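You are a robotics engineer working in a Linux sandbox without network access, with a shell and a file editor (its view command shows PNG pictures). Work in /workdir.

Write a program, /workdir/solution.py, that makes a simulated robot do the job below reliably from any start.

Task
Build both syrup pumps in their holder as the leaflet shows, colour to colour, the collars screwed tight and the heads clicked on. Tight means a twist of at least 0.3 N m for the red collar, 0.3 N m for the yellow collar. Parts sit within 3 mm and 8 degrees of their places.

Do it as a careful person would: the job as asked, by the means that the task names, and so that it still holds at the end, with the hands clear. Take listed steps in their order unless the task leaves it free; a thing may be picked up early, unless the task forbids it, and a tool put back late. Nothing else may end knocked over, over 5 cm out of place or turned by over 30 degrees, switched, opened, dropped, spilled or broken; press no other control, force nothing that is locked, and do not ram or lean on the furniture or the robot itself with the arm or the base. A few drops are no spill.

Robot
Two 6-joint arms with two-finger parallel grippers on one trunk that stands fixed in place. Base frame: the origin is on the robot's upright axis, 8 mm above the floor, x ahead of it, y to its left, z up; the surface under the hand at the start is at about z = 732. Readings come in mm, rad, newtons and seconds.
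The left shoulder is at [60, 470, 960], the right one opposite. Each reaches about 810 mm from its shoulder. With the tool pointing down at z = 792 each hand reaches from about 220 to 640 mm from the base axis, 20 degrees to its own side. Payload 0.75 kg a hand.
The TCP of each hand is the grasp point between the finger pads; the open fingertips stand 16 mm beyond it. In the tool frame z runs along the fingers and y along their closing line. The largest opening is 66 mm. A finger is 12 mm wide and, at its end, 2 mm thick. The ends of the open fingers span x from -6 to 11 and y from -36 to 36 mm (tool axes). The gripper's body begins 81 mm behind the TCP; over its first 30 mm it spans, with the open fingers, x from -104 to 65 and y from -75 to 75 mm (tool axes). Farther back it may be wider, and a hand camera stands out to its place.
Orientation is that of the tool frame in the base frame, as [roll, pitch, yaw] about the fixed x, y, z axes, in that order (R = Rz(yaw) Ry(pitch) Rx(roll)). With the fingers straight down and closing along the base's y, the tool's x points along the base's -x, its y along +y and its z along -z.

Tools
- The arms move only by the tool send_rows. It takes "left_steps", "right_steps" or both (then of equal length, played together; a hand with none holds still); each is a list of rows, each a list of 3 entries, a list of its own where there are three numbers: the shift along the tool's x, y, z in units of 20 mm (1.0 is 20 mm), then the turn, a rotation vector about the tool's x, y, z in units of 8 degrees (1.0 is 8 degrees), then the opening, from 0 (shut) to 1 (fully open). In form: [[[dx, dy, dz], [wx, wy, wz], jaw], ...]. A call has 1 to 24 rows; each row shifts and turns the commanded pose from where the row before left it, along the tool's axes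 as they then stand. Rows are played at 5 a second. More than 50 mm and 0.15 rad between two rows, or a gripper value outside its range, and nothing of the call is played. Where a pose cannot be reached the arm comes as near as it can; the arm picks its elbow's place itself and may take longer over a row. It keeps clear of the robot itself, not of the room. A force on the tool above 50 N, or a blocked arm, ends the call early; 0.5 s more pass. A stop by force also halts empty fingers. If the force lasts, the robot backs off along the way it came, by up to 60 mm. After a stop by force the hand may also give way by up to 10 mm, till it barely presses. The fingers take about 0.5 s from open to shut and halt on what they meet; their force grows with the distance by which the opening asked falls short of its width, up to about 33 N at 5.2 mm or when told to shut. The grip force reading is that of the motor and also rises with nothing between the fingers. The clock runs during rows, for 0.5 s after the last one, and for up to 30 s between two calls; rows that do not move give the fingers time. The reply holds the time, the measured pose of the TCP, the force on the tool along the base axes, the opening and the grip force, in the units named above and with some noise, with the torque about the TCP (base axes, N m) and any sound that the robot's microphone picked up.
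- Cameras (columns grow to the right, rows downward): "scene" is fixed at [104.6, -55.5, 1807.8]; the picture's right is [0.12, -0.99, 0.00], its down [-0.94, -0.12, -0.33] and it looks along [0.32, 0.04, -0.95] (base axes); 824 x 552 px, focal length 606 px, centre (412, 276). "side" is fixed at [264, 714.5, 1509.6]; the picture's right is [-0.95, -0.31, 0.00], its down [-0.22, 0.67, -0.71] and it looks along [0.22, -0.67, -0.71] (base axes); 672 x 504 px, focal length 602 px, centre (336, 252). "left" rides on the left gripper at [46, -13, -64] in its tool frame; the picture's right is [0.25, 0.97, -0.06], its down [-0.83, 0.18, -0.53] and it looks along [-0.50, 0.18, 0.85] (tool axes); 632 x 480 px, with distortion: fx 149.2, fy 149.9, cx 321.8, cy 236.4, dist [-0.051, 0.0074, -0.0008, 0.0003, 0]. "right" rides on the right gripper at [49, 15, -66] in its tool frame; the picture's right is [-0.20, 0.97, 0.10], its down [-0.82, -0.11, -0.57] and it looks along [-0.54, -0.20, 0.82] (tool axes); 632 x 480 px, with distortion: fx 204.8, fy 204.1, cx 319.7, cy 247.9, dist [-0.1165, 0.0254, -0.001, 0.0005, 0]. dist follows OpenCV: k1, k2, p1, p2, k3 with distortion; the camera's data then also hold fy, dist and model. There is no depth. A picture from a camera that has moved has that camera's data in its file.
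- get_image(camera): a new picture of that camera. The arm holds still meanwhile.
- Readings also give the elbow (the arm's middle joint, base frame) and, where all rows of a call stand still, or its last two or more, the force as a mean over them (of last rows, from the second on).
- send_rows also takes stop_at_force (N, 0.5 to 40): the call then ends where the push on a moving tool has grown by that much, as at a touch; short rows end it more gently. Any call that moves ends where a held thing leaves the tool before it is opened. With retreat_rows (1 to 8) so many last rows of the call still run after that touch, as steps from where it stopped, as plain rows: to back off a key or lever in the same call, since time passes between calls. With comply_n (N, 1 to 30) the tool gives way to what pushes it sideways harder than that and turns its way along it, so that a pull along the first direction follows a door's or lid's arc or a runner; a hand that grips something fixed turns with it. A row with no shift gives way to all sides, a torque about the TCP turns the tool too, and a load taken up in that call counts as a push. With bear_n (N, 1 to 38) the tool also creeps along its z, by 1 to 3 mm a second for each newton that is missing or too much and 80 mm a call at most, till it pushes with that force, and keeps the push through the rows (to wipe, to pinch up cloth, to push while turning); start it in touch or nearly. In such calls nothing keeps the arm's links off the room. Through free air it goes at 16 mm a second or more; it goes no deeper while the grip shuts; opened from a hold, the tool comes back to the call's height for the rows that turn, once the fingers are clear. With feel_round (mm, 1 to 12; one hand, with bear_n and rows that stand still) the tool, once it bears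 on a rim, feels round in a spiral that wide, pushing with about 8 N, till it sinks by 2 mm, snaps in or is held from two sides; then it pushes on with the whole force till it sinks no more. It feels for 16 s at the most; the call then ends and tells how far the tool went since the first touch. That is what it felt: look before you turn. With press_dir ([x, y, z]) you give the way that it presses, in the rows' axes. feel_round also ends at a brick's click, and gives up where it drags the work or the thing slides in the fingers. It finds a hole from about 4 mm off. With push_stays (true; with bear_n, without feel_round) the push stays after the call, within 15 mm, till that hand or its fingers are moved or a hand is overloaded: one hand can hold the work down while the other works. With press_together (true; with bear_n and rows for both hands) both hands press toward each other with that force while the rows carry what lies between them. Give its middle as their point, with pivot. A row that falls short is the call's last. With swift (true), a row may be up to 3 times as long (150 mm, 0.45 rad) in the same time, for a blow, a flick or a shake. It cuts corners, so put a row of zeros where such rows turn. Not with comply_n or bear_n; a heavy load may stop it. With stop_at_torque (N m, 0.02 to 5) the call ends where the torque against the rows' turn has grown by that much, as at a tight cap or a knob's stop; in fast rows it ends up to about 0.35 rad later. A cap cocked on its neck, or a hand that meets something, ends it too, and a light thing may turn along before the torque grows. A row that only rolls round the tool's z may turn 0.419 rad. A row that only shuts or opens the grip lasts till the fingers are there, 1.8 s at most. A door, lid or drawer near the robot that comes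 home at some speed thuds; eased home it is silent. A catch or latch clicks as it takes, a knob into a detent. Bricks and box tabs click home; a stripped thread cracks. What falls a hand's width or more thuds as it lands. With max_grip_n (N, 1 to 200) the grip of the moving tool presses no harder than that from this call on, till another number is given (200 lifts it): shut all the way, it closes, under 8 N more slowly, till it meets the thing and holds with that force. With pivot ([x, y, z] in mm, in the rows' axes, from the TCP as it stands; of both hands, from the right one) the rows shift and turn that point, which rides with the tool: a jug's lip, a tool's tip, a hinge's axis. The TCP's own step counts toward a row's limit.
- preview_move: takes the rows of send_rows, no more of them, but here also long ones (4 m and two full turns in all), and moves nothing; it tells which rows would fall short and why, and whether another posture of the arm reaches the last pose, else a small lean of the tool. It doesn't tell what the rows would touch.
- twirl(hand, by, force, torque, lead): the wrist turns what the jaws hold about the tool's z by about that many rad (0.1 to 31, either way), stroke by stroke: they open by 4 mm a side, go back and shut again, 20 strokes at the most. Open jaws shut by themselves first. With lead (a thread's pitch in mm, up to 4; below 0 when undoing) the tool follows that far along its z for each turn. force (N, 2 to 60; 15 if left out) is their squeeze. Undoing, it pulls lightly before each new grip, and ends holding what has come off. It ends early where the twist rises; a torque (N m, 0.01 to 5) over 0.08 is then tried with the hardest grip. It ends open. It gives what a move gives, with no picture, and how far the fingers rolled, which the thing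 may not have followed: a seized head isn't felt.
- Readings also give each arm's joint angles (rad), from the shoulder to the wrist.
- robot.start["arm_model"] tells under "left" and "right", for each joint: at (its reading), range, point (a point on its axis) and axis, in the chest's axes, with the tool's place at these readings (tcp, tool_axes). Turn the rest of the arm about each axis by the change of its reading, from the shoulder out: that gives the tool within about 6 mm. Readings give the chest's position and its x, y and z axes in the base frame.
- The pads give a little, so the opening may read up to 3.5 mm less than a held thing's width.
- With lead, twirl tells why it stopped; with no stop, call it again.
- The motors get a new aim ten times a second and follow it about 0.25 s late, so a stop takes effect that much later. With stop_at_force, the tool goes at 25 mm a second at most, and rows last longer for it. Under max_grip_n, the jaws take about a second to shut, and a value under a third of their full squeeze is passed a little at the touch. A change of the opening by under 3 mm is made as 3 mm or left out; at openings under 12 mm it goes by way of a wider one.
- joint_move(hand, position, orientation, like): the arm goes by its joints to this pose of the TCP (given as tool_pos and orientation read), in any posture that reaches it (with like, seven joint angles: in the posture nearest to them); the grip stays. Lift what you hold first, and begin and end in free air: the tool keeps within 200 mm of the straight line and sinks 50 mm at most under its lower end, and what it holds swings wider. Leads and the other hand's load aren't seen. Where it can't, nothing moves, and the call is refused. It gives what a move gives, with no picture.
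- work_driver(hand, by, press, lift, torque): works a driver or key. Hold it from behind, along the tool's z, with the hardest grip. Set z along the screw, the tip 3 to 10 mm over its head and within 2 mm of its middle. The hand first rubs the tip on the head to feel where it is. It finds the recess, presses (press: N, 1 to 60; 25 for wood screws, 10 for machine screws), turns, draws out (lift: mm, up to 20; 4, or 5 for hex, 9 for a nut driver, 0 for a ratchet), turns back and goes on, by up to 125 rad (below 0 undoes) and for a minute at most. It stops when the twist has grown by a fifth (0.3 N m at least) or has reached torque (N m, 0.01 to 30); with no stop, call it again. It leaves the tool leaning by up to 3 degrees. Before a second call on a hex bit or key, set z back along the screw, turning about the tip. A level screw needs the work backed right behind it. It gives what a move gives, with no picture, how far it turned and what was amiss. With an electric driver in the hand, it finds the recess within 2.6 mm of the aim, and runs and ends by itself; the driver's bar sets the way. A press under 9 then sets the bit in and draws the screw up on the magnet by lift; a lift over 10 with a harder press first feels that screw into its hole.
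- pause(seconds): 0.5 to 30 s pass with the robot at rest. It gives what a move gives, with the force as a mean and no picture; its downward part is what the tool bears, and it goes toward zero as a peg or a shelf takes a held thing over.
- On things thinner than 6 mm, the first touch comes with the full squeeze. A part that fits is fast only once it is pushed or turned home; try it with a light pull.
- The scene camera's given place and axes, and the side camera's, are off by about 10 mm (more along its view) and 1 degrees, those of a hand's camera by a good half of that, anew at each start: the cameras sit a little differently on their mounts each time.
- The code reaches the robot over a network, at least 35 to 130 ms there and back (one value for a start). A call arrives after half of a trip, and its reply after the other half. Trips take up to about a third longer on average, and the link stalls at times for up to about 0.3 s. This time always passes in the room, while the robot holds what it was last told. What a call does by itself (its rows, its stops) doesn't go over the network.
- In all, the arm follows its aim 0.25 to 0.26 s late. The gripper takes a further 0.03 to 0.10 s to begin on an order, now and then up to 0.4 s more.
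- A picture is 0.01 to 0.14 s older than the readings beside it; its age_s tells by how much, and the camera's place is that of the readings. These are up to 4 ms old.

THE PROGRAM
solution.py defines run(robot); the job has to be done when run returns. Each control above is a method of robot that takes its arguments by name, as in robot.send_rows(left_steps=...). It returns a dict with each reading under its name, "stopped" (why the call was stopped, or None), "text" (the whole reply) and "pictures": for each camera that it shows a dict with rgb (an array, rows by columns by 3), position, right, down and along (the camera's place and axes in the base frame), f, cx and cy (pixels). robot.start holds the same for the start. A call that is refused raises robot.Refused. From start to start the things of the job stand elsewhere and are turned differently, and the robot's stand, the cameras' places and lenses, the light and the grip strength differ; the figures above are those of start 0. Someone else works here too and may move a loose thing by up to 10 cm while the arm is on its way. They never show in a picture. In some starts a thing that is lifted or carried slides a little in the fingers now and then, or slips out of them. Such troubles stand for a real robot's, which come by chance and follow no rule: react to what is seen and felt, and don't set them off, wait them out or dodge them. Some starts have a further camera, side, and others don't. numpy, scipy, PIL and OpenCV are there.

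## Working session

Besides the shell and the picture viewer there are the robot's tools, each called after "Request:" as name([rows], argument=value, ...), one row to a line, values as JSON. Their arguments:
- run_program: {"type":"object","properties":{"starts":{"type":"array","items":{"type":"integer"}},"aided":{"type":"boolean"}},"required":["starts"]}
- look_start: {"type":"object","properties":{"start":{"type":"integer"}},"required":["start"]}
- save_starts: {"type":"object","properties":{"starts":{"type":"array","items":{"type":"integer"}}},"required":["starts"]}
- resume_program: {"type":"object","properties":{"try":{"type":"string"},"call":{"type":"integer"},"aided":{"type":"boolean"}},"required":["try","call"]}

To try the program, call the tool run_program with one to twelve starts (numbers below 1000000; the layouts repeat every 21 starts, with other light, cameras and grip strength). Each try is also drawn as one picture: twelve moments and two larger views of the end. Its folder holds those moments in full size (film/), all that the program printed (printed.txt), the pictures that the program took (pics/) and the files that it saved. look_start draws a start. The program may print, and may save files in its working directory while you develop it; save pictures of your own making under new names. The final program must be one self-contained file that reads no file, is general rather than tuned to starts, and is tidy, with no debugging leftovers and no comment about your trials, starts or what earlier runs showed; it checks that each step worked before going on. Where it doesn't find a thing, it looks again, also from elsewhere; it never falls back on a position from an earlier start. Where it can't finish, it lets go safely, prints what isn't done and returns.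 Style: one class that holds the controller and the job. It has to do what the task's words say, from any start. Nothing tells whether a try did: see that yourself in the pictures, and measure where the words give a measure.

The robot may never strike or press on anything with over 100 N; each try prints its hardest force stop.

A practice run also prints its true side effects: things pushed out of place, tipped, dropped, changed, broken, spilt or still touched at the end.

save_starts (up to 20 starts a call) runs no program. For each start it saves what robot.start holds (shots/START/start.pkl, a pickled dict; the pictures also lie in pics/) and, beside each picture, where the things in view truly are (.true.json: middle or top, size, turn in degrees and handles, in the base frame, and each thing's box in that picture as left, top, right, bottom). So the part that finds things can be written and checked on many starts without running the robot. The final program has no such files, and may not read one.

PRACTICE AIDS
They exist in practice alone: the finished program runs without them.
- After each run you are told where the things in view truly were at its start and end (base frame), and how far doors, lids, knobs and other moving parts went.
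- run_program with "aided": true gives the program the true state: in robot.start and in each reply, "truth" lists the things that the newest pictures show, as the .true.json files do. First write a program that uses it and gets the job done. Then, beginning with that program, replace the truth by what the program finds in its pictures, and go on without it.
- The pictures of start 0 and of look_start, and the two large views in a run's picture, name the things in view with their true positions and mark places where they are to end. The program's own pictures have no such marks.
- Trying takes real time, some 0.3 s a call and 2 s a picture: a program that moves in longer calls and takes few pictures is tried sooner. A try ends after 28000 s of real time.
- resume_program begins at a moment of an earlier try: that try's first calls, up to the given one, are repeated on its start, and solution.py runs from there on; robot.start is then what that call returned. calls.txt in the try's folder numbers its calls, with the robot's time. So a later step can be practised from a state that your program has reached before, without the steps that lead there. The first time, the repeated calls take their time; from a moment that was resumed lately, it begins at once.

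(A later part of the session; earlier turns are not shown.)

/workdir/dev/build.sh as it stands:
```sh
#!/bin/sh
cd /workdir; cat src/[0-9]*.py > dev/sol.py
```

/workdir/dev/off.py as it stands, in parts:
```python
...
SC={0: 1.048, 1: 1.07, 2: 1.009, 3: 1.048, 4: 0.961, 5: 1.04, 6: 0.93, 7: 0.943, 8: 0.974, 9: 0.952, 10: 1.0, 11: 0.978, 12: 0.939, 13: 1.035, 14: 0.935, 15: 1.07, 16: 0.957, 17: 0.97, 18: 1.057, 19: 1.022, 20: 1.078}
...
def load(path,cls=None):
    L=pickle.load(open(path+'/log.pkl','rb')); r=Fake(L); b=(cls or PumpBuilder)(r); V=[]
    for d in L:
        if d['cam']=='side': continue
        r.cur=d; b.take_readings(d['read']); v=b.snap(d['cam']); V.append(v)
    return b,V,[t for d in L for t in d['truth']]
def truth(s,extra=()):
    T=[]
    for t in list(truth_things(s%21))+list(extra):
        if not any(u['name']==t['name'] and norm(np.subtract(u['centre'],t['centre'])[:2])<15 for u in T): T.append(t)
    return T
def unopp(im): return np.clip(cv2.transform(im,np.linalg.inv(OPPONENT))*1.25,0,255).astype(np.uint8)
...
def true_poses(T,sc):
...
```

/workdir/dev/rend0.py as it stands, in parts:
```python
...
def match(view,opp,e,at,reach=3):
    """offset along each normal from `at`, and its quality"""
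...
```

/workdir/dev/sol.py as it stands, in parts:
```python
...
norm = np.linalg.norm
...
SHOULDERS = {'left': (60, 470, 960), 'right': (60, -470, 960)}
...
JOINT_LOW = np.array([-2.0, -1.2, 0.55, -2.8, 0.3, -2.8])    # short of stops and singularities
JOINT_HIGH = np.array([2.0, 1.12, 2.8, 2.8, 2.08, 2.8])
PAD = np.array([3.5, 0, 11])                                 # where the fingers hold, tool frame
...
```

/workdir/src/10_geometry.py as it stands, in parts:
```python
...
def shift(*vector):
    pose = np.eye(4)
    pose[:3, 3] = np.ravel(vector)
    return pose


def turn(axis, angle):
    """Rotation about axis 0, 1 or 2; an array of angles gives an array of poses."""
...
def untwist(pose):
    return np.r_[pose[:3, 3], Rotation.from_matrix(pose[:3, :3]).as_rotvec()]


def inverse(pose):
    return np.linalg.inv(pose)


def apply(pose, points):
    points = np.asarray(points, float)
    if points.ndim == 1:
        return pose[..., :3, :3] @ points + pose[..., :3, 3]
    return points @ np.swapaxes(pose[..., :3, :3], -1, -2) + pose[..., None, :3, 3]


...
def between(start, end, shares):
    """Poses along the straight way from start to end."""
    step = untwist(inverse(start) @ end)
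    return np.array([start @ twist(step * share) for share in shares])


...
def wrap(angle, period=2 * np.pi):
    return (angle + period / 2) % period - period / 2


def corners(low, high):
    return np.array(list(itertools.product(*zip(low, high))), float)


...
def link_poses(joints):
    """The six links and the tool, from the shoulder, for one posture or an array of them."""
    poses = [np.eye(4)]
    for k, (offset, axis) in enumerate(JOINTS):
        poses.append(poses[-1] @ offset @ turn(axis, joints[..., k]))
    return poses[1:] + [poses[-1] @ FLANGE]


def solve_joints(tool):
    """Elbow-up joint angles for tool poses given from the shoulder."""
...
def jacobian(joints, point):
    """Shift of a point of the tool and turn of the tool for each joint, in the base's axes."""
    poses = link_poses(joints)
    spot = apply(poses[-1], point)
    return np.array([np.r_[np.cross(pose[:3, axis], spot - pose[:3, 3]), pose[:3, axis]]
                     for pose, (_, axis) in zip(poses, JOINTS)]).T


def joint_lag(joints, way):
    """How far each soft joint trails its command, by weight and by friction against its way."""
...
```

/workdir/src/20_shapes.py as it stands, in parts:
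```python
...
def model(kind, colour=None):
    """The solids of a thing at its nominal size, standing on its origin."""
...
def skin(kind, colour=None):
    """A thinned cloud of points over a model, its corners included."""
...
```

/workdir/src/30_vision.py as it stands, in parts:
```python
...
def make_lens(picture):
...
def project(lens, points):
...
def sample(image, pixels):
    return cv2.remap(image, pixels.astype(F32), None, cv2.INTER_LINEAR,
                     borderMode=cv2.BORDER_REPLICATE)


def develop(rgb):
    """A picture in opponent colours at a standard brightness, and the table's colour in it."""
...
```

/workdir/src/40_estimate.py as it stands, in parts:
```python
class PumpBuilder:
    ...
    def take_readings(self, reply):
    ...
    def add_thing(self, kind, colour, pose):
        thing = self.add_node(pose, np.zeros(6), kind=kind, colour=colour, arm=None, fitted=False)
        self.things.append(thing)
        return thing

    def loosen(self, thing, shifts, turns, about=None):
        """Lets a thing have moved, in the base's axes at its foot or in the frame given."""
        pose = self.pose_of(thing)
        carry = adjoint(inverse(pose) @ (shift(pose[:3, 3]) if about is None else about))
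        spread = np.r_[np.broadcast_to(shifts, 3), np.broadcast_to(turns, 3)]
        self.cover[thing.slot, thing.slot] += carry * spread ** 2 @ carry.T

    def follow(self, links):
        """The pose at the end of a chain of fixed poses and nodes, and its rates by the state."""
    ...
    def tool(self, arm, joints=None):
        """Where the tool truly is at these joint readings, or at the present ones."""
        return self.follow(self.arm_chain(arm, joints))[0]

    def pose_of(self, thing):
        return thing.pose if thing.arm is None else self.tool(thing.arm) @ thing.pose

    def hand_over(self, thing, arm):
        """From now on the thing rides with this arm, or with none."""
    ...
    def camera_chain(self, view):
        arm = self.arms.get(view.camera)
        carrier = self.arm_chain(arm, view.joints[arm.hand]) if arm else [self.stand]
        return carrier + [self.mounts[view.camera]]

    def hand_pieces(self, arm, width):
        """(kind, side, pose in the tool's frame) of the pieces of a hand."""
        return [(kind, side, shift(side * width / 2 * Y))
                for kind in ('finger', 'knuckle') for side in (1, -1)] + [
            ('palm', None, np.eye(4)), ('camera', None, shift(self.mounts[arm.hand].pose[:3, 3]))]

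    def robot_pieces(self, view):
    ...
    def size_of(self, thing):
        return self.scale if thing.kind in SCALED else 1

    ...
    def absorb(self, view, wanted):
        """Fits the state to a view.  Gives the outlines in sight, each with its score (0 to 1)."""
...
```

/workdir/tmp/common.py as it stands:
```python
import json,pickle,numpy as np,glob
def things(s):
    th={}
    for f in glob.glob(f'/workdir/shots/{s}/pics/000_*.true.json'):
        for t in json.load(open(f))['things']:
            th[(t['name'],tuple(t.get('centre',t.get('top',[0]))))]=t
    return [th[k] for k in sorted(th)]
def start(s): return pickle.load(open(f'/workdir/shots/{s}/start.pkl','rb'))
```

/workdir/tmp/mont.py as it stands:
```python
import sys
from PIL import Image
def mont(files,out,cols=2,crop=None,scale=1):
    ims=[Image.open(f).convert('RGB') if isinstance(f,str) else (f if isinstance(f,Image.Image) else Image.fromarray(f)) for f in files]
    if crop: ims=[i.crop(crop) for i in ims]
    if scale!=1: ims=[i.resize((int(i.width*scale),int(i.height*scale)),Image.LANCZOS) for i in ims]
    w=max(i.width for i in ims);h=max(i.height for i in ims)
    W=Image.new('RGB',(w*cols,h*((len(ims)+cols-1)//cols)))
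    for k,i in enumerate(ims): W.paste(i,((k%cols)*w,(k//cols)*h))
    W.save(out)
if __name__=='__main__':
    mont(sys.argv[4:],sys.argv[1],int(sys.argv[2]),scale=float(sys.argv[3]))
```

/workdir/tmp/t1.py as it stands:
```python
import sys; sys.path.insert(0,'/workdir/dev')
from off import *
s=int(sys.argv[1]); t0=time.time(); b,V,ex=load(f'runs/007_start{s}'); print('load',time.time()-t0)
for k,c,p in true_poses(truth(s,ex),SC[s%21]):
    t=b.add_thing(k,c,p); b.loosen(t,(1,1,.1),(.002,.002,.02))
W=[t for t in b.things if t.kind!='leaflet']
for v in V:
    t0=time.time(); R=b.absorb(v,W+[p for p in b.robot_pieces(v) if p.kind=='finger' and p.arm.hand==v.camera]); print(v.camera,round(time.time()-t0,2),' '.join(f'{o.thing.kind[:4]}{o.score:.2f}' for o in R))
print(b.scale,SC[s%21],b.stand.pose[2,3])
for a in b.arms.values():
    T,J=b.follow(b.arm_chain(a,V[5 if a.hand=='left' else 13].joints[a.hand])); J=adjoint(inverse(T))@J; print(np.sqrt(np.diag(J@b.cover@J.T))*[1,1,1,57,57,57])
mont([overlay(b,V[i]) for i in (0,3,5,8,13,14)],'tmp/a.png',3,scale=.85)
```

```bash
cd /workdir; export OPENBLAS_NUM_THREADS=1; cat > dev/sub.py <<'E'
import glob
def sub(old,new,count=1):
    hits=[(f,open(f).read()) for f in sorted(glob.glob('/workdir/src/*.py'))]
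    n=sum(t.count(old) for f,t in hits)
    assert n==count or (count==0 and n>0), (n,old)
    for f,t in hits:
        if old in t: open(f,'w').write(t.replace(old,new))
E
python - <<'E'
import sys; sys.path.insert(0,'dev')
from sub import sub
sub("in zip(spots - low, outline.slopes","in zip(spots - low - radius, outline.slopes")
sub("""        others = [thing for thing in self.things + self.robot_pieces(view) if thing not in wanted]
""","""        others = [thing for thing in self.things + self.robot_pieces(view)
                  if all(thing.slot != one.slot for one in wanted)]
""")
sub("if thing in self.nodes:","if isinstance(thing.slot, slice):")
E
dev/build.sh; python tmp/t1.py 43
```

```text
load 0.4196929931640625
scene 0.18 rack0.89 rack0.84 bott0.89 barr0.89 barr0.93 plun0.91 plun0.96 spri0.56 spri0.89 coll0.94 head0.94 bott0.89 ball0.94 ball0.93 coll0.91 head0.85
left 0.19 rack0.91 barr0.76 plun0.92 spri0.74 spri0.00 coll0.86 bott0.80 ball0.95 fing1.00 fing0.99
left 0.12 rack0.80 barr0.48 spri0.84 fing0.99 fing0.75
left 0.17 rack0.87 barr0.78 spri0.54 spri0.53 coll0.80 bott0.75 ball0.94 fing1.00 fing0.94
left 0.09 rack0.81 rack0.87 barr0.74 barr0.58 spri0.78 coll0.81 bott0.78 coll0.99 fing0.99 fing0.98
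left 0.22 rack0.84 rack0.84 bott0.69 barr0.20 plun0.95 plun0.89 spri0.47 coll0.84 head0.81 bott0.68 ball0.97 ball0.98 head0.75 fing0.97 fing1.00
left 0.11 rack0.86 rack0.84 bott0.68 plun0.96 plun0.73 spri0.68 coll0.76 head0.74 ball0.96 ball0.97 head0.80 fing1.00 fing0.70
left 0.12 rack0.87 barr0.75 barr0.31 plun0.84 spri0.66 spri0.56 coll0.80 bott0.86 ball0.96 fing0.99 fing1.00
left 0.09 rack0.79 rack0.88 barr0.89 plun0.90 spri0.00 coll0.82 head0.84 bott0.77 ball0.98 head0.71 fing1.00 fing1.00
right 0.29 rack0.93 rack0.00 bott0.77 plun0.86 spri0.22 coll0.60 ball0.97 coll0.93 head0.84 fing0.96 fing0.77
right 0.16 rack0.73 bott0.83 plun0.82 coll0.79 fing0.88 fing0.98
right 0.18 rack0.85 bott0.50 barr0.83 coll0.90 fing0.99 fing0.84
right 0.22 rack0.91 rack0.89 barr0.69 barr0.88 plun0.87 spri0.41 coll0.94 bott0.81 ball0.97 ball0.97 coll0.75 fing0.99 fing0.99
right 0.11 rack0.88 rack0.96 barr0.80 plun0.93 spri0.19 coll0.82 bott0.81 ball0.92 coll0.83 head0.95 fing0.99 fing0.99
right 0.11 rack0.99 barr0.62 plun0.96 spri0.00 coll0.98 head0.77 bott0.81 head0.89 fing0.67 fing0.98
right 0.12 rack0.90 rack0.81 bott0.69 barr0.88 spri0.33 coll0.88 head0.85 ball0.99 ball0.97 head0.94 fing0.94 fing0.99
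right 0.1 rack0.92 bott0.85 barr0.81 plun0.95 plun0.90 head0.91 bott0.02 ball0.98 coll0.89 head0.87 fing0.99 fing0.96
1.0662531664969535 1.07 -745.2573457808955
[0.37 0.42 0.47 0.07 0.06 0.13]
[0.38 0.41 0.44 0.07 0.06 0.11]
```

View /workdir/tmp/a.png

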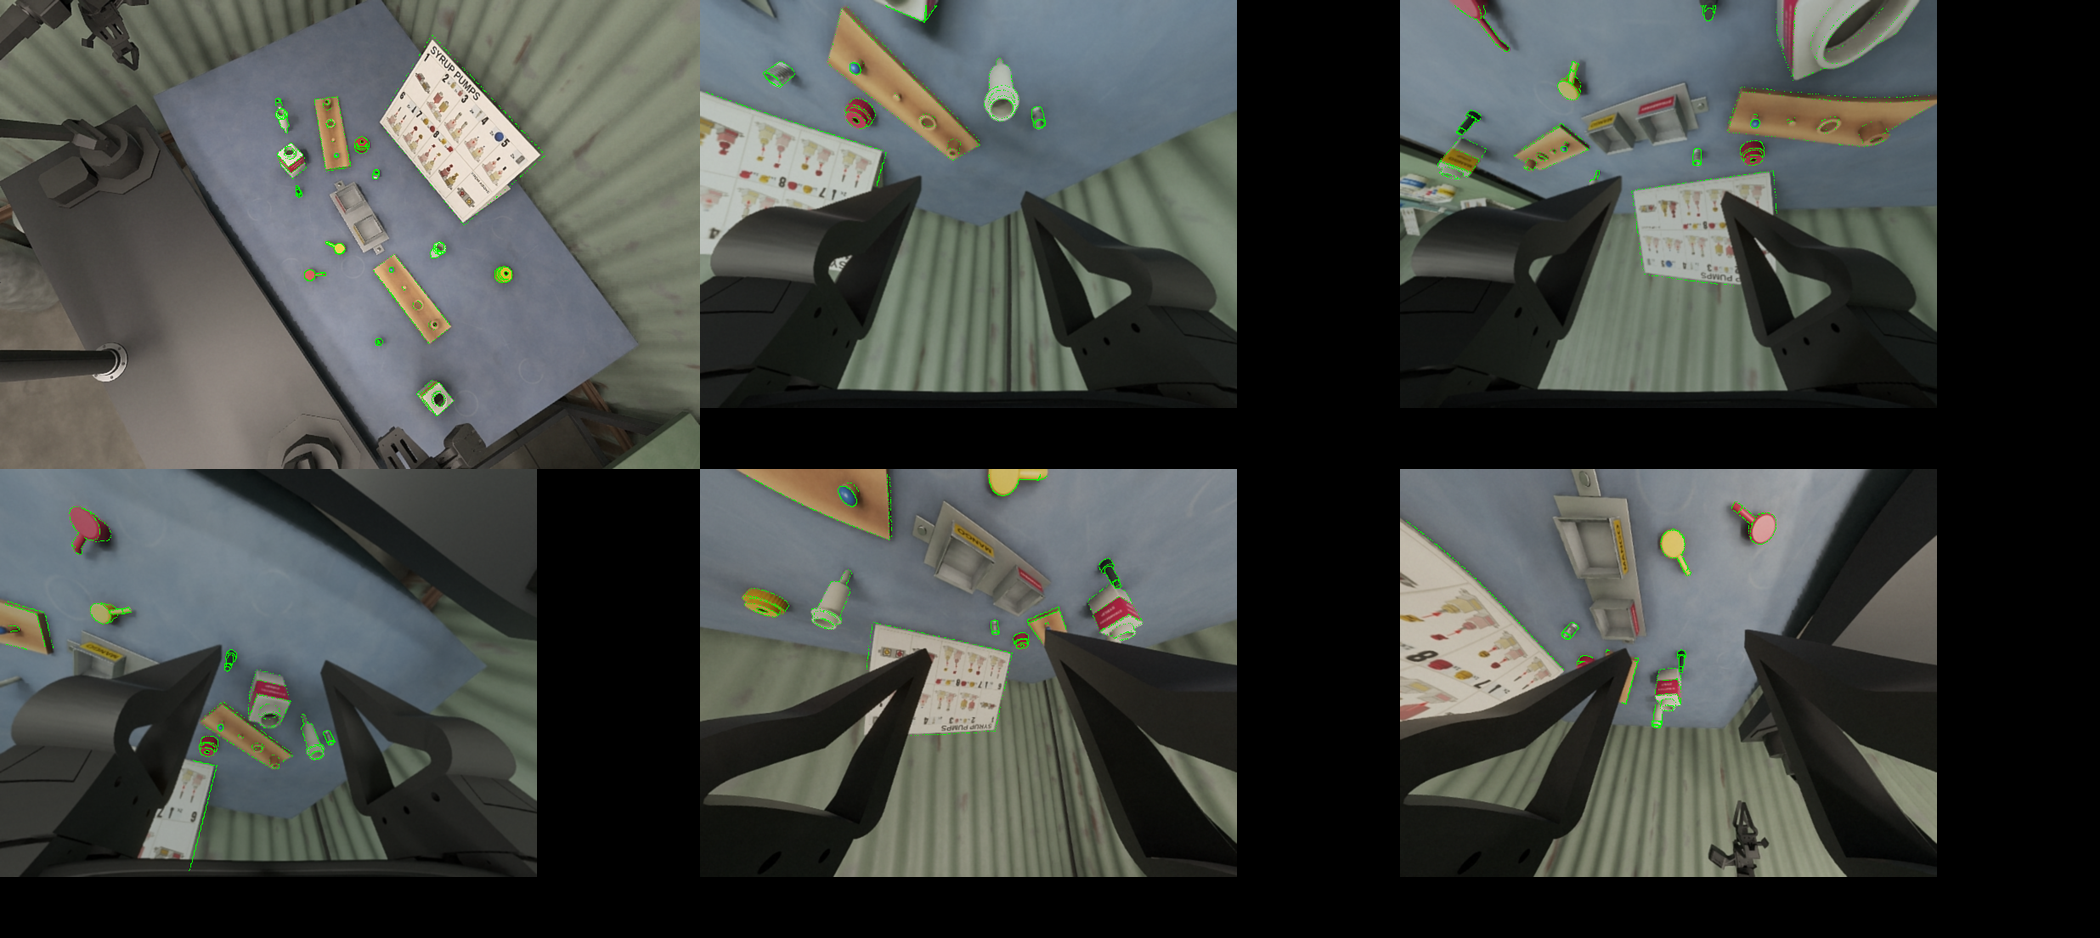

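```bash
cd /workdir; export OPENBLAS_NUM_THREADS=1; cat > tmp/t2.py <<'E'
import sys; sys.path.insert(0,'/workdir/dev')
from off import *
ims=[]
for s in (43,48,53):
    b,V,ex=load(f'runs/007_start{s}'); v=V[0]
    for k,c,p in true_poses(truth(s,ex),SC[s%21]):
        t=b.add_thing(k,c,p); b.loosen(t,(1,1,.1),(.002,.002,.02))
    for u in V[:6]: b.absorb(u,[t for t in b.things if t.kind!='leaflet'])
    C=b.follow(b.camera_chain(v))[0]
    for z in (0,95):
        x,y=np.meshgrid(np.arange(1100,-100,-3),np.arange(1000,-1000,-3),indexing='ij'); P=np.dstack([x,y,0*x+z]); im=unopp(sample(v.image,project(v.lens,apply(inverse(C),P))))
        for g in range(-800,1001,200): im[:,(1000-g)//3]=(255,255,0)
        for g in range(0,1001,200): im[(1100-g)//3]=(255,255,0)
        ims.append(im)
mont(ims[::2]+ims[1::2],'tmp/a.png',3,scale=.8)
E
python tmp/t2.py
```

```text
(no output)
```

View /workdir/tmp/a.png

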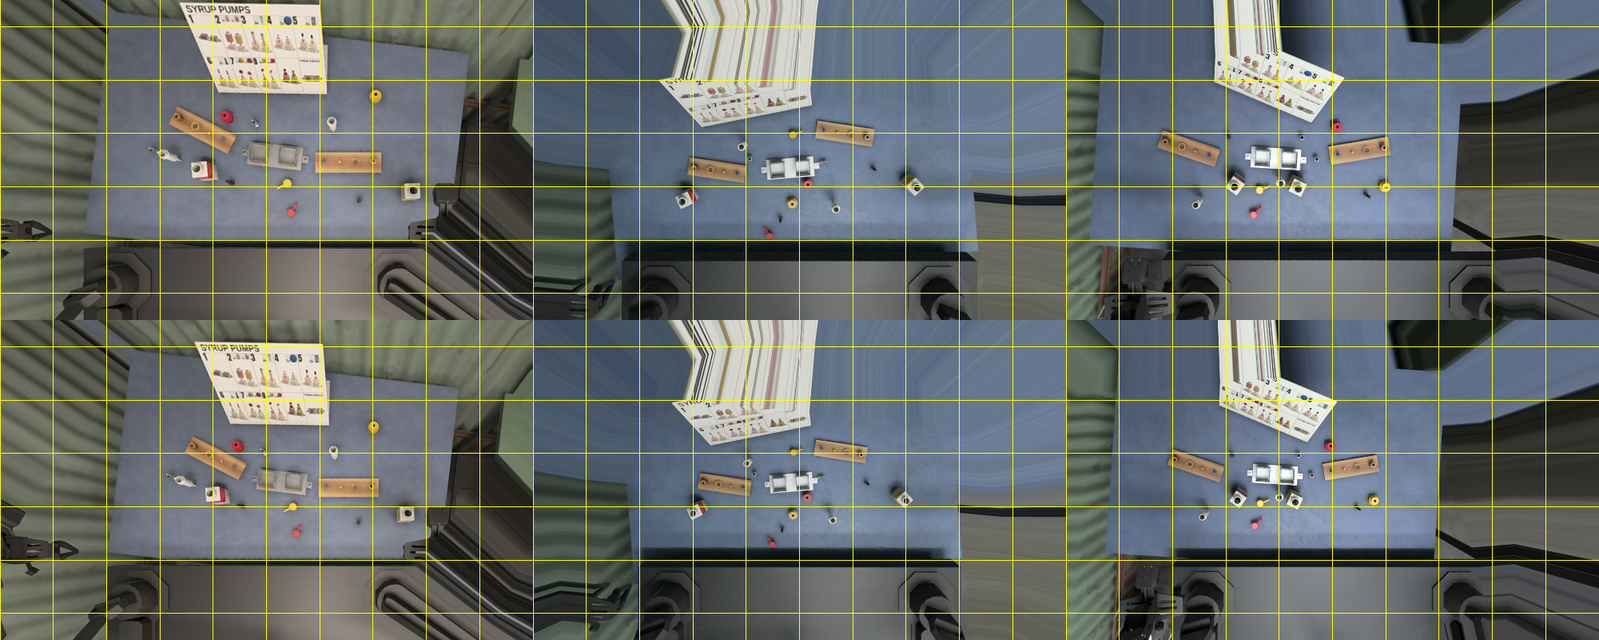

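```bash
cd /workdir; export OPENBLAS_NUM_THREADS=1
cat > src/35_tables.py <<'E'
# ---------------------------------------------------------------- the job

ORDER = ('bottle', 'barrel', 'ball', 'spring', 'plunger', 'collar', 'head')
SCALED = ORDER + ('holder', 'rack')
# grip, width: where the pads hold a part.  period: the turn after which it is the same again.
PARTS = {
    'bottle': Record(grip=87.5, width=32, period=90),
    'barrel': Record(grip=96, width=24, period=0),
    'ball': Record(grip=6, width=12, period=0),
    'spring': Record(grip=22, width=17, period=0),
    'plunger': Record(grip=37, width=10, period=0),
    'collar': Record(grip=10, width=41, period=0),
    'head': Record(grip=15, width=28, period=360)}
ARM_PLAY = np.repeat((0.35, 0.0012), 3)                      # what the encoders can't resolve
HEADINGS, TILTS = np.radians(np.arange(0, 360, 10)), np.radians(np.arange(-20, 81, 5))
MAP_CORNER, MAP_CELL, MAP_SIZE = np.array([0, -900]), 2, np.array([550, 950])
MARGINS = np.array([0, 2, 4, 6, 10, 16, 24, 32])
PLATFORM = corners((-50, -640, 0), (185, 640, 105))


E
cat > src/50_motion.py <<'E'
    # ------------------------------------------------------------ moving

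    def shoulder(self, arm):
        return self.stand.pose @ shift(SHOULDERS[arm.hand]) @ arm.errors[0].pose

    def postures(self, arm, tools):
        """Rough joint angles for an array of tool poses, and which of them are in easy reach."""
        joints = solve_joints(inverse(self.shoulder(arm)) @ tools)
        return joints, ((joints > JOINT_LOW) & (joints < JOINT_HIGH)).all(-1)

    def joints_for(self, arm, tool):
        """The joint readings at which the tool truly has this pose."""
        joints = goal = self.postures(arm, tool)[0]
        for _ in range(4):
            joints = joints + wrap(goal - self.postures(arm, self.tool(arm, joints))[0])
        return joints

    def take_command(self, arm):
        """Rows count from the last command; this makes it a known one without moving the arm."""
        arm.aim, arm.way, arm.trim = arm.joints, np.zeros(6), np.zeros(6)
        arm.command = link_poses(arm.aim + joint_lag(arm.aim, arm.way))[-1]
        self.take_readings(self.robot.joint_move(
            hand=arm.hand, position=(arm.command[:3, 3] + SHOULDERS[arm.hand]).tolist(),
            orientation=Rotation.from_matrix(arm.command[:3, :3]).as_euler('xyz').tolist()))

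    def play(self, arm, path, **options):
        """Sends the arm through joint readings, one row each, making up for its lag."""
        for start in range(0, len(path), 24):
            rows = []
            for joints in path[start:start + 24]:
                change = joints - arm.aim
                arm.aim, arm.way = joints, np.where(abs(change) > 2e-4, np.sign(change), arm.way)
                command = link_poses(joints + joint_lag(joints, arm.way) + arm.trim)[-1]
                step, arm.command = untwist(inverse(arm.command) @ command), command
                rows.append([(step[:3] / 20).tolist(), (step[3:] / np.radians(8)).tolist(),
                             float(arm.opening / 66)])
            self.take_readings(self.robot.send_rows(**{f'{arm.hand}_steps': rows}, **options))
            if self.reply['stopped']:
                self.take_command(arm)
                return False
        return True

    def set_jaws(self, arm, opening, **options):
        arm.opening = np.clip(opening, 0, 66)
        self.play(arm, [arm.aim], **options)

    def rebase(self, arm):
        """Takes where the arm has got to as its aim, keeping the command as it is."""
        arm.trim, arm.aim = arm.trim + arm.aim - arm.joints, arm.joints

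    def line(self, arm, start, end, step):
        gap = untwist(inverse(start) @ end)
        count = int(np.ceil(max(norm(gap[:3]), 250 * norm(gap[3:]), 0.01) / step))
        return [self.joints_for(arm, pose)
                for pose in between(start, end, np.arange(1, count + 1) / count)]

    def glide(self, arm, tool, step=5):
        """A straight move that eases to its end."""
        path = [arm.aim] + self.line(arm, self.tool(arm, arm.aim), tool, 8)
        return self.play(arm, paced(path, step))

    def settle(self, arm, tool, point=PAD, tolerance=(0.6, 0.6, 0.8)):
        """Corrects the pose by the readings until a point of the tool is where it should be."""
        weights = np.r_[1 / np.array(tolerance), [45] * 3]
        for _ in range(7):
            now = self.tool(arm)
            error = weights * np.r_[apply(tool, point) - apply(now, point),
                                    untwist(tool @ inverse(now))[3:]]
            self.rebase(arm)
            if max(norm(error[:2]), abs(error[2]), norm(error[3:])) < 1:
                return True
            if norm(error[:3] * tolerance) > 15 or abs(arm.trim).max() > 0.06:
                break
            rates = weights[:, None] * jacobian(arm.joints, point)
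            step = np.linalg.solve(rates.T @ rates + np.diag([30, 60, 90, 30, 30, 20]) ** 2,
                                   rates.T @ error)
            step[abs(step) < 4e-4] = 0
            self.play(arm, [arm.aim + 0.6 * step, arm.aim + 0.9 * step])
        return False

    def travel(self, arm, tool, opening=None, ignore=()):
        """Moves through free air to a pose, over the things and clear of the other arm."""
        path = self.route(arm, tool, ignore)
        if path is None:
            self.rest(self.other(arm))
            path = self.route(arm, tool, ignore)
        if path is None:
            raise RuntimeError(f'the {arm.hand} arm finds no free way')
        if opening is not None:
            arm.opening = min(opening, 66)
        arm.trim = arm.trim * 0.3
        return self.play(arm, paced(path, 24 if arm.held else 36))

    def other(self, arm):
        return self.arms['left' if arm.hand == 'right' else 'right']

    def rest(self, arm):
        home = shift(270, 500 * arm.side, 290) @ attitude(0, 0.1)
        path = self.route(arm, home)
        if path is not None and norm(self.tool(arm)[:3, 3] - home[:3, 3]) > 30:
            self.play(arm, paced(path, 24 if arm.held else 36))

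    # ------------------------------------------------------------ planning

    def relief(self, ignore=()):
        """A height map of what stands on the table, widened by each of the margins."""
        clouds = [PLATFORM] + [
            apply(thing.pose, self.size_of(thing) * solid.points) for thing in self.things
            if thing.arm is None and thing not in ignore
            for solid in model(thing.kind, thing.colour).solids]
        clouds += [apply(holder.pose, corners((-900, 740 * side, 0), (900, 1500 * side, 900)))
                   for holder in self.all_of('holder') for side in (1, -1)]
        heights = np.zeros(MAP_SIZE[::-1], np.int16)
        for cloud in sorted(clouds, key=lambda points: points[:, 2].max()):
            cells = np.round((cloud[:, :2] - MAP_CORNER) / MAP_CELL).astype(np.int32)
            cv2.fillConvexPoly(heights, cv2.convexHull(cells), round(cloud[:, 2].max()))
        layers = [heights]
        for growth in np.diff(MARGINS) // MAP_CELL:
            disc = cv2.getStructuringElement(cv2.MORPH_ELLIPSE, (2 * growth + 1,) * 2)
            layers.append(cv2.dilate(layers[-1], disc))
        return np.dstack(layers)

    def all_of(self, kind):
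        return [thing for thing in self.things if thing.kind == kind]

    def clouds(self, arm, tools, width, loaded=False):
        """Points of the fingers (with their load) and of the rest of the arm at tool poses."""
        pieces = [apply(pose, skin(kind, side))
                  for kind, side, pose in self.hand_pieces(arm, width)]
        load = [apply(arm.held.pose, self.scale * skin(arm.held.kind, arm.held.colour))
                ] if loaded and arm.held else []
        forearms = self.shoulder(arm) @ link_poses(self.postures(arm, tools)[0])[2]
        return (apply(tools, np.vstack(pieces[:2] + load)),
                np.concatenate([apply(tools, np.vstack(pieces[2:])),
                                apply(forearms, skin('forearm'))], -2))

    def clearance(self, arm, tools, width, relief, loaded=False):
        """The sideways room around the arm at tool poses; negative where it collides."""
        fingers, body = self.clouds(arm, tools, width, loaded)
        return np.minimum(room_around(relief, fingers + Z), room_around(relief, body - 4 * Z) - 2)

    def gap_to_other(self, arm, tools, others=None):
        other = self.other(arm)
        theirs = self.clouds(other, self.tool(other) if others is None else others, 66, True)
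        mine = self.clouds(arm, tools, 66, True)
        tree = cKDTree(np.concatenate(theirs, -2).reshape(-1, 3))
        return tree.query(np.concatenate(mine, -2), distance_upper_bound=80)[0].min(-1)

    def route(self, arm, goal, ignore=()):
        """Joint readings along the lowest way to a pose that leaves room, or None."""
        start, relief = self.tool(arm, arm.aim), self.relief(ignore)
        ends, width = np.array([start, goal]), arm.width if arm.held else 66
        least_gap = min(45, self.gap_to_other(arm, start) - 3)
        end_room = np.minimum(self.clearance(arm, ends, width, relief, True), 16)
        best_room, best = -1, None
        for level in (0, 130, 180, 230, 280, 340):
            rises = np.maximum(level - ends[:, 2, 3], 0)
            tops = [self.raised(arm, pose, rise) for pose, rise in zip(ends, rises)]
            first, last = (self.joints_for(arm, pose) for pose in tops)
            across = np.linspace(first, last, int(abs(last - first).max() / 0.04) + 2)
            up, down = self.line(arm, start, tops[0], 20), self.line(arm, tops[1], goal, 20)
            path = np.array([arm.aim, *up, *across, *down])
            tools = np.array([self.tool(arm, joints) for joints in path])
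            if (abs(np.diff(path, axis=0)).max() > 0.5
                    or self.gap_to_other(arm, tools).min() < least_gap):
                continue
            to_ends = norm(tools[:, None, :3, 3] - ends[:, :3, 3], axis=2)
            tools[:, 2, 3] -= np.minimum(to_ends.min(1) / 3, 20)
            wanted = np.minimum((end_room + to_ends / 4).min(1) - 7, 20)
            spare = (self.clearance(arm, tools, width, relief, True) - wanted).min()
            if spare >= 0:
                return path
            if spare + 12 > best_room:
                best_room, best = spare + 12, path
        return best

    def raised(self, arm, tool, rise):
        """The pose lifted, and drawn toward the shoulder as far as the reach asks for."""
        inward = (self.shoulder(arm)[:3, 3] - tool[:3, 3]) * (1, 1, 0)
        options = np.array([shift(rise * (Z + pull * inward / norm(inward))) @ tool
                            for pull in (0, 0.15, 0.3, 0.5, 0.8)])
        return options[np.argmax(self.postures(arm, options)[0][:, 2] > JOINT_LOW[2])]

    def merits(self, arm, tools, width, relief, rise):
        """How good each tool pose is to work at, coming down by rise; -inf where it won't do."""
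        joints, usable = self.postures(arm, tools)
        above, usable_above = self.postures(arm, shift(rise * Z) @ tools)
        usable &= usable_above & (tools[..., 2, 2] < -0.1)
        room = np.full(usable.shape, -1.0)
        room[usable] = self.clearance(arm, tools[usable], width, relief)
        elbow, wrist = np.moveaxis(np.minimum(joints, above)[..., [2, 4]], -1, 0)
        merit = (-12 / np.maximum(room + 1, 1) - 8 * np.maximum(1 - elbow, 0) ** 2
                 - 8 * np.maximum(0.65 - wrist, 0) ** 2 - 0.3 * joints[..., 3] ** 2
                 - 0.1 * joints[..., 5] ** 2 - 3 * (1 + tools[..., 2, 2]))
        return np.where(room >= 0, merit, -np.inf)

E
python - <<'E'
import sys; sys.path.insert(0,'dev')
from sub import sub
sub('''def attitude(heading, tilt):''','''def paced(path, step):
    """Resamples a joint path into rows of at most step mm that start and end gently."""
    path = np.array(path)
    tools = link_poses(path)[-1]
    lengths = np.maximum.reduce([norm(np.diff(tools[:, :3, 3], axis=0), axis=1),
                                 230 * norm(np.diff(tools[:, :3, :3], axis=0), axis=(1, 2)),
                                 200 * abs(np.diff(path, axis=0)).max(1)])
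    along = np.r_[0, np.cumsum(lengths + 1e-6)]
    for count in itertools.count(1):
        rows = np.arange(count)
        steps = np.minimum(np.minimum(5 + 9 * rows, 1.5 + 3.5 * rows[::-1] ** 1.6), step)
        if steps.sum() >= along[-1]:
            marks = np.cumsum(steps) / steps.sum() * along[-1]
            return list(np.array([np.interp(marks, along, angles) for angles in path.T]).T)


def attitude(heading, tilt):''')
sub('''PLATFORM = corners((-50, -640, 0), (185, 640, 105))

''','''PLATFORM = corners((-50, -640, 0), (185, 640, 105))


def room_around(relief, points):
    """The widest margin at which a whole cloud of points stays above a height map."""
    cells = np.clip((points[..., :2] - MAP_CORNER) / MAP_CELL + 0.5, 0, MAP_SIZE - 1).astype(int)
    above = (relief[cells[..., 1], cells[..., 0]] < points[..., 2:]).all(-2)
    return np.r_[-20, MARGINS][above.sum(-1)]

''')
E
dev/build.sh
cat > dev/harness.py <<'E'
"""dev wrapper: logging, checkpoints, truth"""
import os; os.environ['OPENBLAS_NUM_THREADS']='1'
import sys,pickle,time,re,json,traceback; sys.path[:0]=['/workdir/dev','/workdir/tmp']
from off import *
cv2.setNumThreads(1)
class Proxy:
    def __init__(s,r,n=0): s.r=r; s.n=n; s.start=r.start; s.Refused=r.Refused; s.truth=r.start.get('truth') or []; s.rgb=None
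    def __getattr__(s,name):
        f=getattr(s.r,name)
        def g(**kw):
            s.n+=1; out=f(**kw)
            if name=='get_image': s.truth=out.get('truth') or []; s.rgb=out['pictures'][kw['camera']]['rgb']
            else:
                if out.get('stopped'): print(f'  [{s.n}] STOP',out['stopped'])
                ex=[l for l in out['text'].split('\n') if not re.match(r'(left|right)_|time_s|chest',l) and l.strip()]
                ex=[l for l in ex if not re.match(r'\d+ rows? (was |were )?played\.?$|Done\.?$',l)]
                if ex and s.verbose: print(f'  [{s.n}]',' | '.join(ex)[:400])
            return out
        return g
    verbose=True
def dump(b,path,**extra):
    d={k:v for k,v in b.__dict__.items() if k not in('robot','lenses','reply','views')}
    pickle.dump((d,{k:Record(**{a:x for a,x in vars(l).items() if a!='rays'}) for k,l in b.lenses.items()},extra),open(path,'wb'))
def restore(cls,path,robot=None):
    d,L,extra=pickle.load(open(path,'rb')); b=cls.__new__(cls); b.__dict__.update(d); b.robot=robot; b.views=[]
    b.lenses={k:make_lens(dict(rgb=np.zeros((l.size[1],l.size[0])),dist=l.dist,f=l.focal[0],fy=l.focal[1],cx=l.centre[0]+.5,cy=l.centre[1]+.5)) for k,l in L.items()}
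    return b,extra
class Dev(PumpBuilder):
    def checkpoint(s,tag=''):
        dump(s,f'ck_{s.robot.n}.pkl'); print(f'CHECKPOINT {s.robot.n} {tag}')
    def snap(s,camera):
        v=super().snap(camera); v.n=s.robot.n; os.makedirs('v',exist_ok=True)
        cv2.imwrite(f'v/{v.n}.jpg',s.robot.rgb[...,::-1],[cv2.IMWRITE_JPEG_QUALITY,97,cv2.IMWRITE_JPEG_SAMPLING_FACTOR,cv2.IMWRITE_JPEG_SAMPLING_FACTOR_444])
        dump(s,f'v/{v.n}.pkl',camera=camera,joints=v.joints,widths=v.widths); return v
    def centre(s,t):
        m=model(t.kind,t.colour); return apply(s.pose_of(t),m.middle*s.scale)-s.stand.pose[:3,3]
    def tr(s,t):
        c=s.centre(t); T=[x for x in s.robot.truth if t.kind in x['name']]
        if not T: return 'no truth'
        x=min(T,key=lambda x:norm(x['centre']-c)); P=s.pose_of(t)
        return f"{t.kind} est {c.round(1)} base z {P[2,3]:.1f} axis {np.degrees(P[:2,2]).round(1)} true-est {(x['centre']-c).round(1)} size {x['size']} z {np.round(np.array(x.get('foot_top_z',0))+s.stand.pose[2,3],1)} yaw {x['yaw']}"
    def seed_truth(s,v):
        st=int(os.getcwd().split('start')[-1])
        for k,c,p in true_poses(truth(st,s.robot.truth),SC[st%21]):
            t=s.add_thing(k,c,p); s.loosen(t,(1,1,.1),(.002,.002,.02))
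        s.absorb(v,[t for t in s.things if t.kind!='leaflet']); best=None
        h=s.add_thing('holder',None,np.eye(4)); P=s.cover.copy(); N=[n.pose for n in s.nodes]; sc=s.scale
        def tryit(y,a):
            s.cover=P.copy(); s.scale=sc
            for n,p in zip(s.nodes,N): n.pose=p
            h.pose=shift(515,y,0)@turn(2,a); s.loosen(h,(30,50,0),(0,0,.1)); R=s.absorb(v,[h]); return R[0].score if R else 0
        print('holder',tryit(*max([(y,a) for y in (0,80,160) for a in (-.1,0,.1)],key=lambda x:tryit(*x))),untwist(h.pose))
def load_view(run,n,cls=None):
    b,e=restore(cls or PumpBuilder,f'{run}/v/{n}.pkl'); return b,view_of(b,run,n)
def view_of(b,run,n):
    e=pickle.load(open(f'{run}/v/{n}.pkl','rb'))[2]; rgb=np.ascontiguousarray(cv2.imread(f'{run}/v/{n}.jpg')[...,::-1]); im,tb=develop(rgb)
    return Record(lens=b.lenses[e['camera']],image=im,table=tb,rgb=rgb,n=n,**e)
E
cat > dev/exp1.py <<'E'
from harness import *
rad=np.radians
class E(Dev):
    def look(s,cam,extra=(),show=None):
        v=s.snap(cam); R=s.absorb(v,[t for t in s.things if t.kind!='leaflet']+[p for p in s.robot_pieces(v) if extra and p.kind=='finger' and p.arm.hand==cam])
        print(f'  look {v.n} {cam}',' '.join(f'{"*"*(o.thing is show)}{o.thing.kind[:4]}{o.score:.2f}' for o in R if show is None or o.thing is show or o.score<.4 and o.length>60), s.tr(show) if show else ''); return R
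    def survey(s):
        for a in s.arms.values(): s.take_command(a)
        for a in s.arms.values(): s.rest(a)
        s.seed_truth(s.snap('scene'))
        for a in s.arms.values():
            for x,y,z,ps,th in [(400,400,250,0,15),(480,480,220,70,0),(450,250,220,-90,0),(440,100,220,-40,30),(400,60,210,-100,15),(330,150,210,10,-5)]:
                s.travel(a,shift(x,y*a.side,z)@attitude(a.side*rad(ps),rad(th))); print('lag',(a.aim-a.joints)*1e3); s.look(a.hand,True)
            s.rest(a)
        s.checkpoint('survey')
    def settle(s,*a,**k):
        n=s.robot.n; r=super().settle(*a,**k); print('  settle',r,s.robot.n-n,a[0].trim*1e3); return r
    def plan(s,t,goal,rise):
        sp=PARTS[t.kind]; G=shift(sp.grip*s.scale*Z)@attitude(HEADINGS[None],TILTS[:,None]); best=(-np.inf,)
        r1=s.relief([t]); r2=s.relief([t]+[x for x in s.things if x.fitted and norm(x.pose[:2,3]-goal[:2,3])<20]); w=sp.width*s.scale
        for a in s.arms.values():
            A=s.merits(a,t.pose@G,w+16,r1,50); B=s.merits(a,goal@G,w+10,r2,rise); k=np.arange(36)
            M=A[:,:,None]+B[:,None,:]+np.where((k[:,None]-k)%max(sp.period//10,1)==0,0,-np.inf)
            if t.kind=='head': M[:,abs(np.sin(HEADINGS))>.78]=-np.inf
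            i,j,l=np.unravel_index(M.argmax(),M.shape)
            if M.max()>best[0]: best=(M.max(),a,G[i,j],goal@turn(2,HEADINGS[l]-HEADINGS[j]),np.degrees(TILTS[i]))
        print('plan',t.kind,best[0],best[1].hand,best[4]); return best[1:4]
    def pick(s,a,t,G,force=200):
        w=PARTS[t.kind].width*s.scale
        s.travel(a,shift(45*Z)@t.pose@G,w+16); s.loosen(t,(2,2,0),0); s.look(a.hand,show=t)
        s.glide(a,shift(14*Z)@t.pose@G,10); s.settle(a,shift(14*Z)@t.pose@G,tolerance=(1.2,1.2,1.5)); s.look(a.hand,show=t)
        s.glide(a,t.pose@G); s.settle(a,t.pose@G); s.look(a.hand,show=t)
        s.set_jaws(a,0,max_grip_n=force); print('grip',a.width,w,s.reply[a.hand+'_grasp_force'])
        s.hand_over(t,a); s.loosen(t,(.7,1.5,.7),(.03,.05,.03),s.tool(a)@shift(PAD))
        s.glide(a,shift(45*Z)@s.tool(a),10); print('lifted',a.width,(a.aim-a.joints)*1e3); s.look(a.hand,show=t); print('in hand',untwist(G@t.pose)*[1,1,1,57,57,57])
    def watch(s,a,point,tools):
        o=s.other(a); H=HEADINGS[None,None]; T=rad([40,50,60,70])[None,:,None]; D=np.array([70,110,160,220])
        C=shift(point)@attitude(H,T)@np.array([shift(-22,0,-d) for d in D])[:,None,None]
        m=s.merits(o,C,66,s.relief(),0); m=m+3*(1+C[...,2,2])-D[:,None,None]/60+2*np.sin(T)-2*np.cos(H-np.arctan2(tools[0][1,2]-tools[0][1,0],tools[0][0,2]-tools[0][0,0]))**2
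        rel=s.relief()
        for k in np.argsort(-m.ravel()):
            c=C.reshape(-1,4,4)[k]
            if m.ravel()[k]>-99 and s.gap_to_other(o,c,np.array(tools))>55 and s.clearance(o,shift(-15*Z)@c,66,rel)>20: print('watch',np.unravel_index(k,m.shape)); return s.travel(o,c,66)
    def bring(s,a,t,goal,entry):
        hover=lambda dz: shift(dz*Z)@goal@inverse(t.pose)
        s.travel(a,hover(entry+25)); s.watch(a,goal[:3,3]+entry*Z,[hover(entry+40),hover(0)])
        s.loosen(t,.3,(.005,.03,.005),s.tool(a)@shift(PAD)); s.both(a,t)
        s.glide(a,hover(entry+4)); s.settle(a,hover(entry+4),t.pose[:3,3]); s.both(a,t); s.settle(a,hover(entry+4),t.pose[:3,3]); return hover
    def both(s,a,t): s.look(s.other(a).hand,show=t); s.look(a.hand,show=t)
    def status(s,a,tag=''): print(f'  [{s.robot.n}]',tag,'off aim',(s.tool(a)-s.tool(a,a.aim))[:3,3].round(1),'z',round(s.tool(a)[2,3],1),'F',a.force,'T',a.torque,'w',a.width)
    def release(s,a,t):
        s.hand_over(t,None); t.fitted=True; s.set_jaws(a,a.width+12); s.glide(a,shift(35*Z)@s.tool(a,a.aim),10)
    def near(s,kind,col=None): return max([t for t in s.all_of(kind) if not t.fitted and col in(None,t.colour)],key=lambda t:t.pose[1,3])
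def run(robot):
    b=E(Proxy(robot)); b.survey(); s=b.scale
    h=b.all_of('holder')[0]; t=b.near('bottle','red'); goal=h.pose@shift(0,50*s,4*s)
    a,G,goal=b.plan(t,goal,60); b.pick(a,t,G); hover=b.bring(a,t,goal,32*s)
    b.glide(a,hover(20)); b.status(a); b.glide(a,hover(0)); b.status(a); b.both(a,t); b.release(a,t); b.loosen(t,1,.02); b.both(a,t); b.checkpoint('bottle')
    bt=t; t=b.near('barrel'); goal=bt.pose@shift(0,0,7.8*s)
    a,G,goal=b.plan(t,goal,115); b.pick(a,t,G); hover=b.bring(a,t,goal,86.2*s)
    b.glide(a,hover(51*s+4)); b.settle(a,hover(51*s+4),apply(t.pose,35*Z)); b.both(a,t); b.settle(a,hover(51*s+4),apply(t.pose,35*Z))
    for z in (40,20,1): b.glide(a,hover(z)); b.status(a)
    b.both(a,t); b.release(a,t); b.loosen(t,1,.02); b.both(a,t); b.checkpoint('barrel')
E
echo "import sys; sys.path.insert(0,'/workdir/dev')
from exp1 import run" > solution.py
```

```text
(no output)
```

Request:
run_program(starts=[1], aided=true)

```text
start 1: the program ran to its end; ended at 187 s after 139 calls; force stops 0; side effects: none; picture: runs/009_start1/film.png
truly, at the start (base frame, mm): strawberry bottle middle [451.0, 210.0, 795.0], turned 5.0 degrees; pump barrel middle [500.0, 324.0, 797.0], turned 1.0 degrees; valve ball middle [570.0, 154.0, 772.0], turned -116.0 degrees; pump spring middle [533.0, 413.0, 761.0], turned -178.0 degrees; pump plunger middle [415.0, 128.0, 773.0], turned 13.0 degrees; mango bottle middle [377.0, -530.0, 795.0], turned 2.0 degrees; pump barrel middle [612.0, -251.0, 797.0], turned -127.0 degrees; valve ball middle [490.0, -215.0, 772.0], turned -90.0 degrees; pump spring middle [632.0, 40.0, 761.0], turned 122.0 degrees; pump plunger middle [348.0, -346.0, 773.0], turned 149.0 degrees; red collar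 middle [658.0, 145.0, 760.0], turned 152.0 degrees; red pump head middle [315.0, -102.0, 757.0], turned 60.0 degrees; yellow collar middle [735.0, -407.0, 760.0], turned -1.0 degrees; yellow pump head middle [405.0, -69.0, 757.0], turned -154.0 degrees; drying rack middle [490.0, -306.0, 763.0], turned -90.0 degrees; drying rack middle [611.0, 235.0, 763.0], turned -116.0 degrees
truly, at the end (base frame, mm): strawberry bottle middle [522.0, 20.0, 800.0], turned -7.0 degrees; pump barrel middle [522.0, 20.0, 810.0], turned 13.0 degrees; valve ball middle [570.0, 154.0, 772.0], turned -116.0 degrees; pump spring middle [533.0, 413.0, 761.0], turned -178.0 degrees; pump plunger middle [415.0, 128.0, 773.0], turned 13.0 degrees; mango bottle middle [377.0, -530.0, 795.0], turned 2.0 degrees; pump barrel middle [612.0, -251.0, 797.0], turned -127.0 degrees; valve ball middle [490.0, -215.0, 772.0], turned -90.0 degrees; pump spring middle [632.0, 40.0, 761.0], turned 122.0 degrees; pump plunger middle [348.0, -346.0, 773.0], turned 149.0 degrees; red collar middle [658.0, 145.0, 760.0], turned 152.0 degrees; red pump head middle [315.0, -102.0, 757.0], turned 60.0 degrees; yellow collar middle [735.0, -407.0, 760.0], turned -1.0 degrees; yellow pump head middle [405.0, -69.0, 757.0], turned -154.0 degrees; drying rack middle [611.0, 235.0, 763.0], turned -116.0 degrees; drying rack middle [490.0, -306.0, 763.0], turned -90.0 degrees
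 the tool's z of: [2.793, -3.142]
  [120] left joints allow a turn about the tool's z of: [2.793, -3.142]
  [121] left joints allow a turn about the tool's z of: [2.793, -3.142]
  settle False 7 [-1.19 -2.28  6.92 -0.17  5.83  0.26]
  look 122 right *barr0.53 hold0.35 barrel est [520.8  23.  865.2] base z 67.6 axis [ 0.2 -0.6] true-est [ 0.2 -0.  -0.2] size [33.0, 32.0, 105.0] z [ 66.6 172.6] yaw 12.0
  look 123 left *barr0.48 barr0.35 barrel est [520.7  22.8 865.3] base z 67.6 axis [ 0.2 -0.6] true-est [ 0.3  0.2 -0.3] size [33.0, 32.0, 105.0] z [ 66.6 172.6] yaw 12.0
  [124] left joints allow a turn about the tool's z of: [2.793, -3.142]
  [125] left joints allow a turn about the tool's z of: [2.793, -3.142]
  [126] left joints allow a turn about the tool's z of: [2.793, -3.142]
  [127] left joints allow a turn about the tool's z of: [2.793, -3.142]
  [128] left joints allow a turn about the tool's z of: [2.793, -3.142]
  [129] left joints allow a turn about the tool's z of: [2.793, -3.142]
  [130] left joints allow a turn about the tool's z of: [2.793, -3.142]
  settle False 7 [ 0.16 -0.25  1.55 -0.56 -1.49 -4.88]
  [131] left joints allow a turn about the tool's z of: [2.793, -3.142]
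  [131]  off aim [ 0.4 -0.1 -2.3] z 163.1 F [ 1.6 -1.7  1.9] T [0.11 0.16 0.02] w 23.9
  [132] left joints allow a turn about the tool's z of: [2.793, -3.142]
  [132]  off aim [0.1 0.6 0.1] z 145.5 F [ 1.3 -0.8  2.6] T [ 0.19  0.1  -0.05] w 23.9
  [133] left joints allow a turn about the tool's z of: [2.793, -3.142]
  [133]  off aim [0.5 0.  0.3] z 126.7 F [ 0.3 -1.4  2.8] T [ 0.15  0.14 -0.02] w 23.9
  look 134 right *barr0.77 barrel est [522.9  19.8 811.4] base z 13.8 axis [-0.4  0.2] true-est [ 0.1  0.2 -0.4] size [33.0, 32.0, 105.0] z [ 12.7 118.7] yaw 12.0
  look 135 left *barr0.00 barrel est [522.9  19.8 811.4] base z 13.8 axis [-0.4  0.2] true-est [ 0.1 -0.8 -0.4] size [33.0, 32.0, 105.0] z [ 12.7 118.7] yaw 12.0
  [136] left joints allow a turn about the tool's z of: [2.793, -3.142]
  [137] left joints allow a turn about the tool's z of: [2.793, -3.142]
  look 138 right *barr0.80 barrel est [522.6  18.6 810.7] base z 13.2 axis [-0.2 -0.9] true-est [-0.6  1.4 -0.7] size [33.0, 32.0, 105.0] z [ 12.7 117.7] yaw 13.0
  look 139 left rack0.15 rack0.16 bott0.12 *barr0.09 plun0.07 spri0.23 coll0.09 bott0.35 hold0.08 barrel est [522.6  18.5 810.7] base z 13.2 axis [-0.2 -0.9] true-est [-0.6  1.5 -0.7] size [33.0, 32.0, 105.0] z [ 12.7 117.7] yaw 13.0
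CHECKPOINT 139 barrel
```

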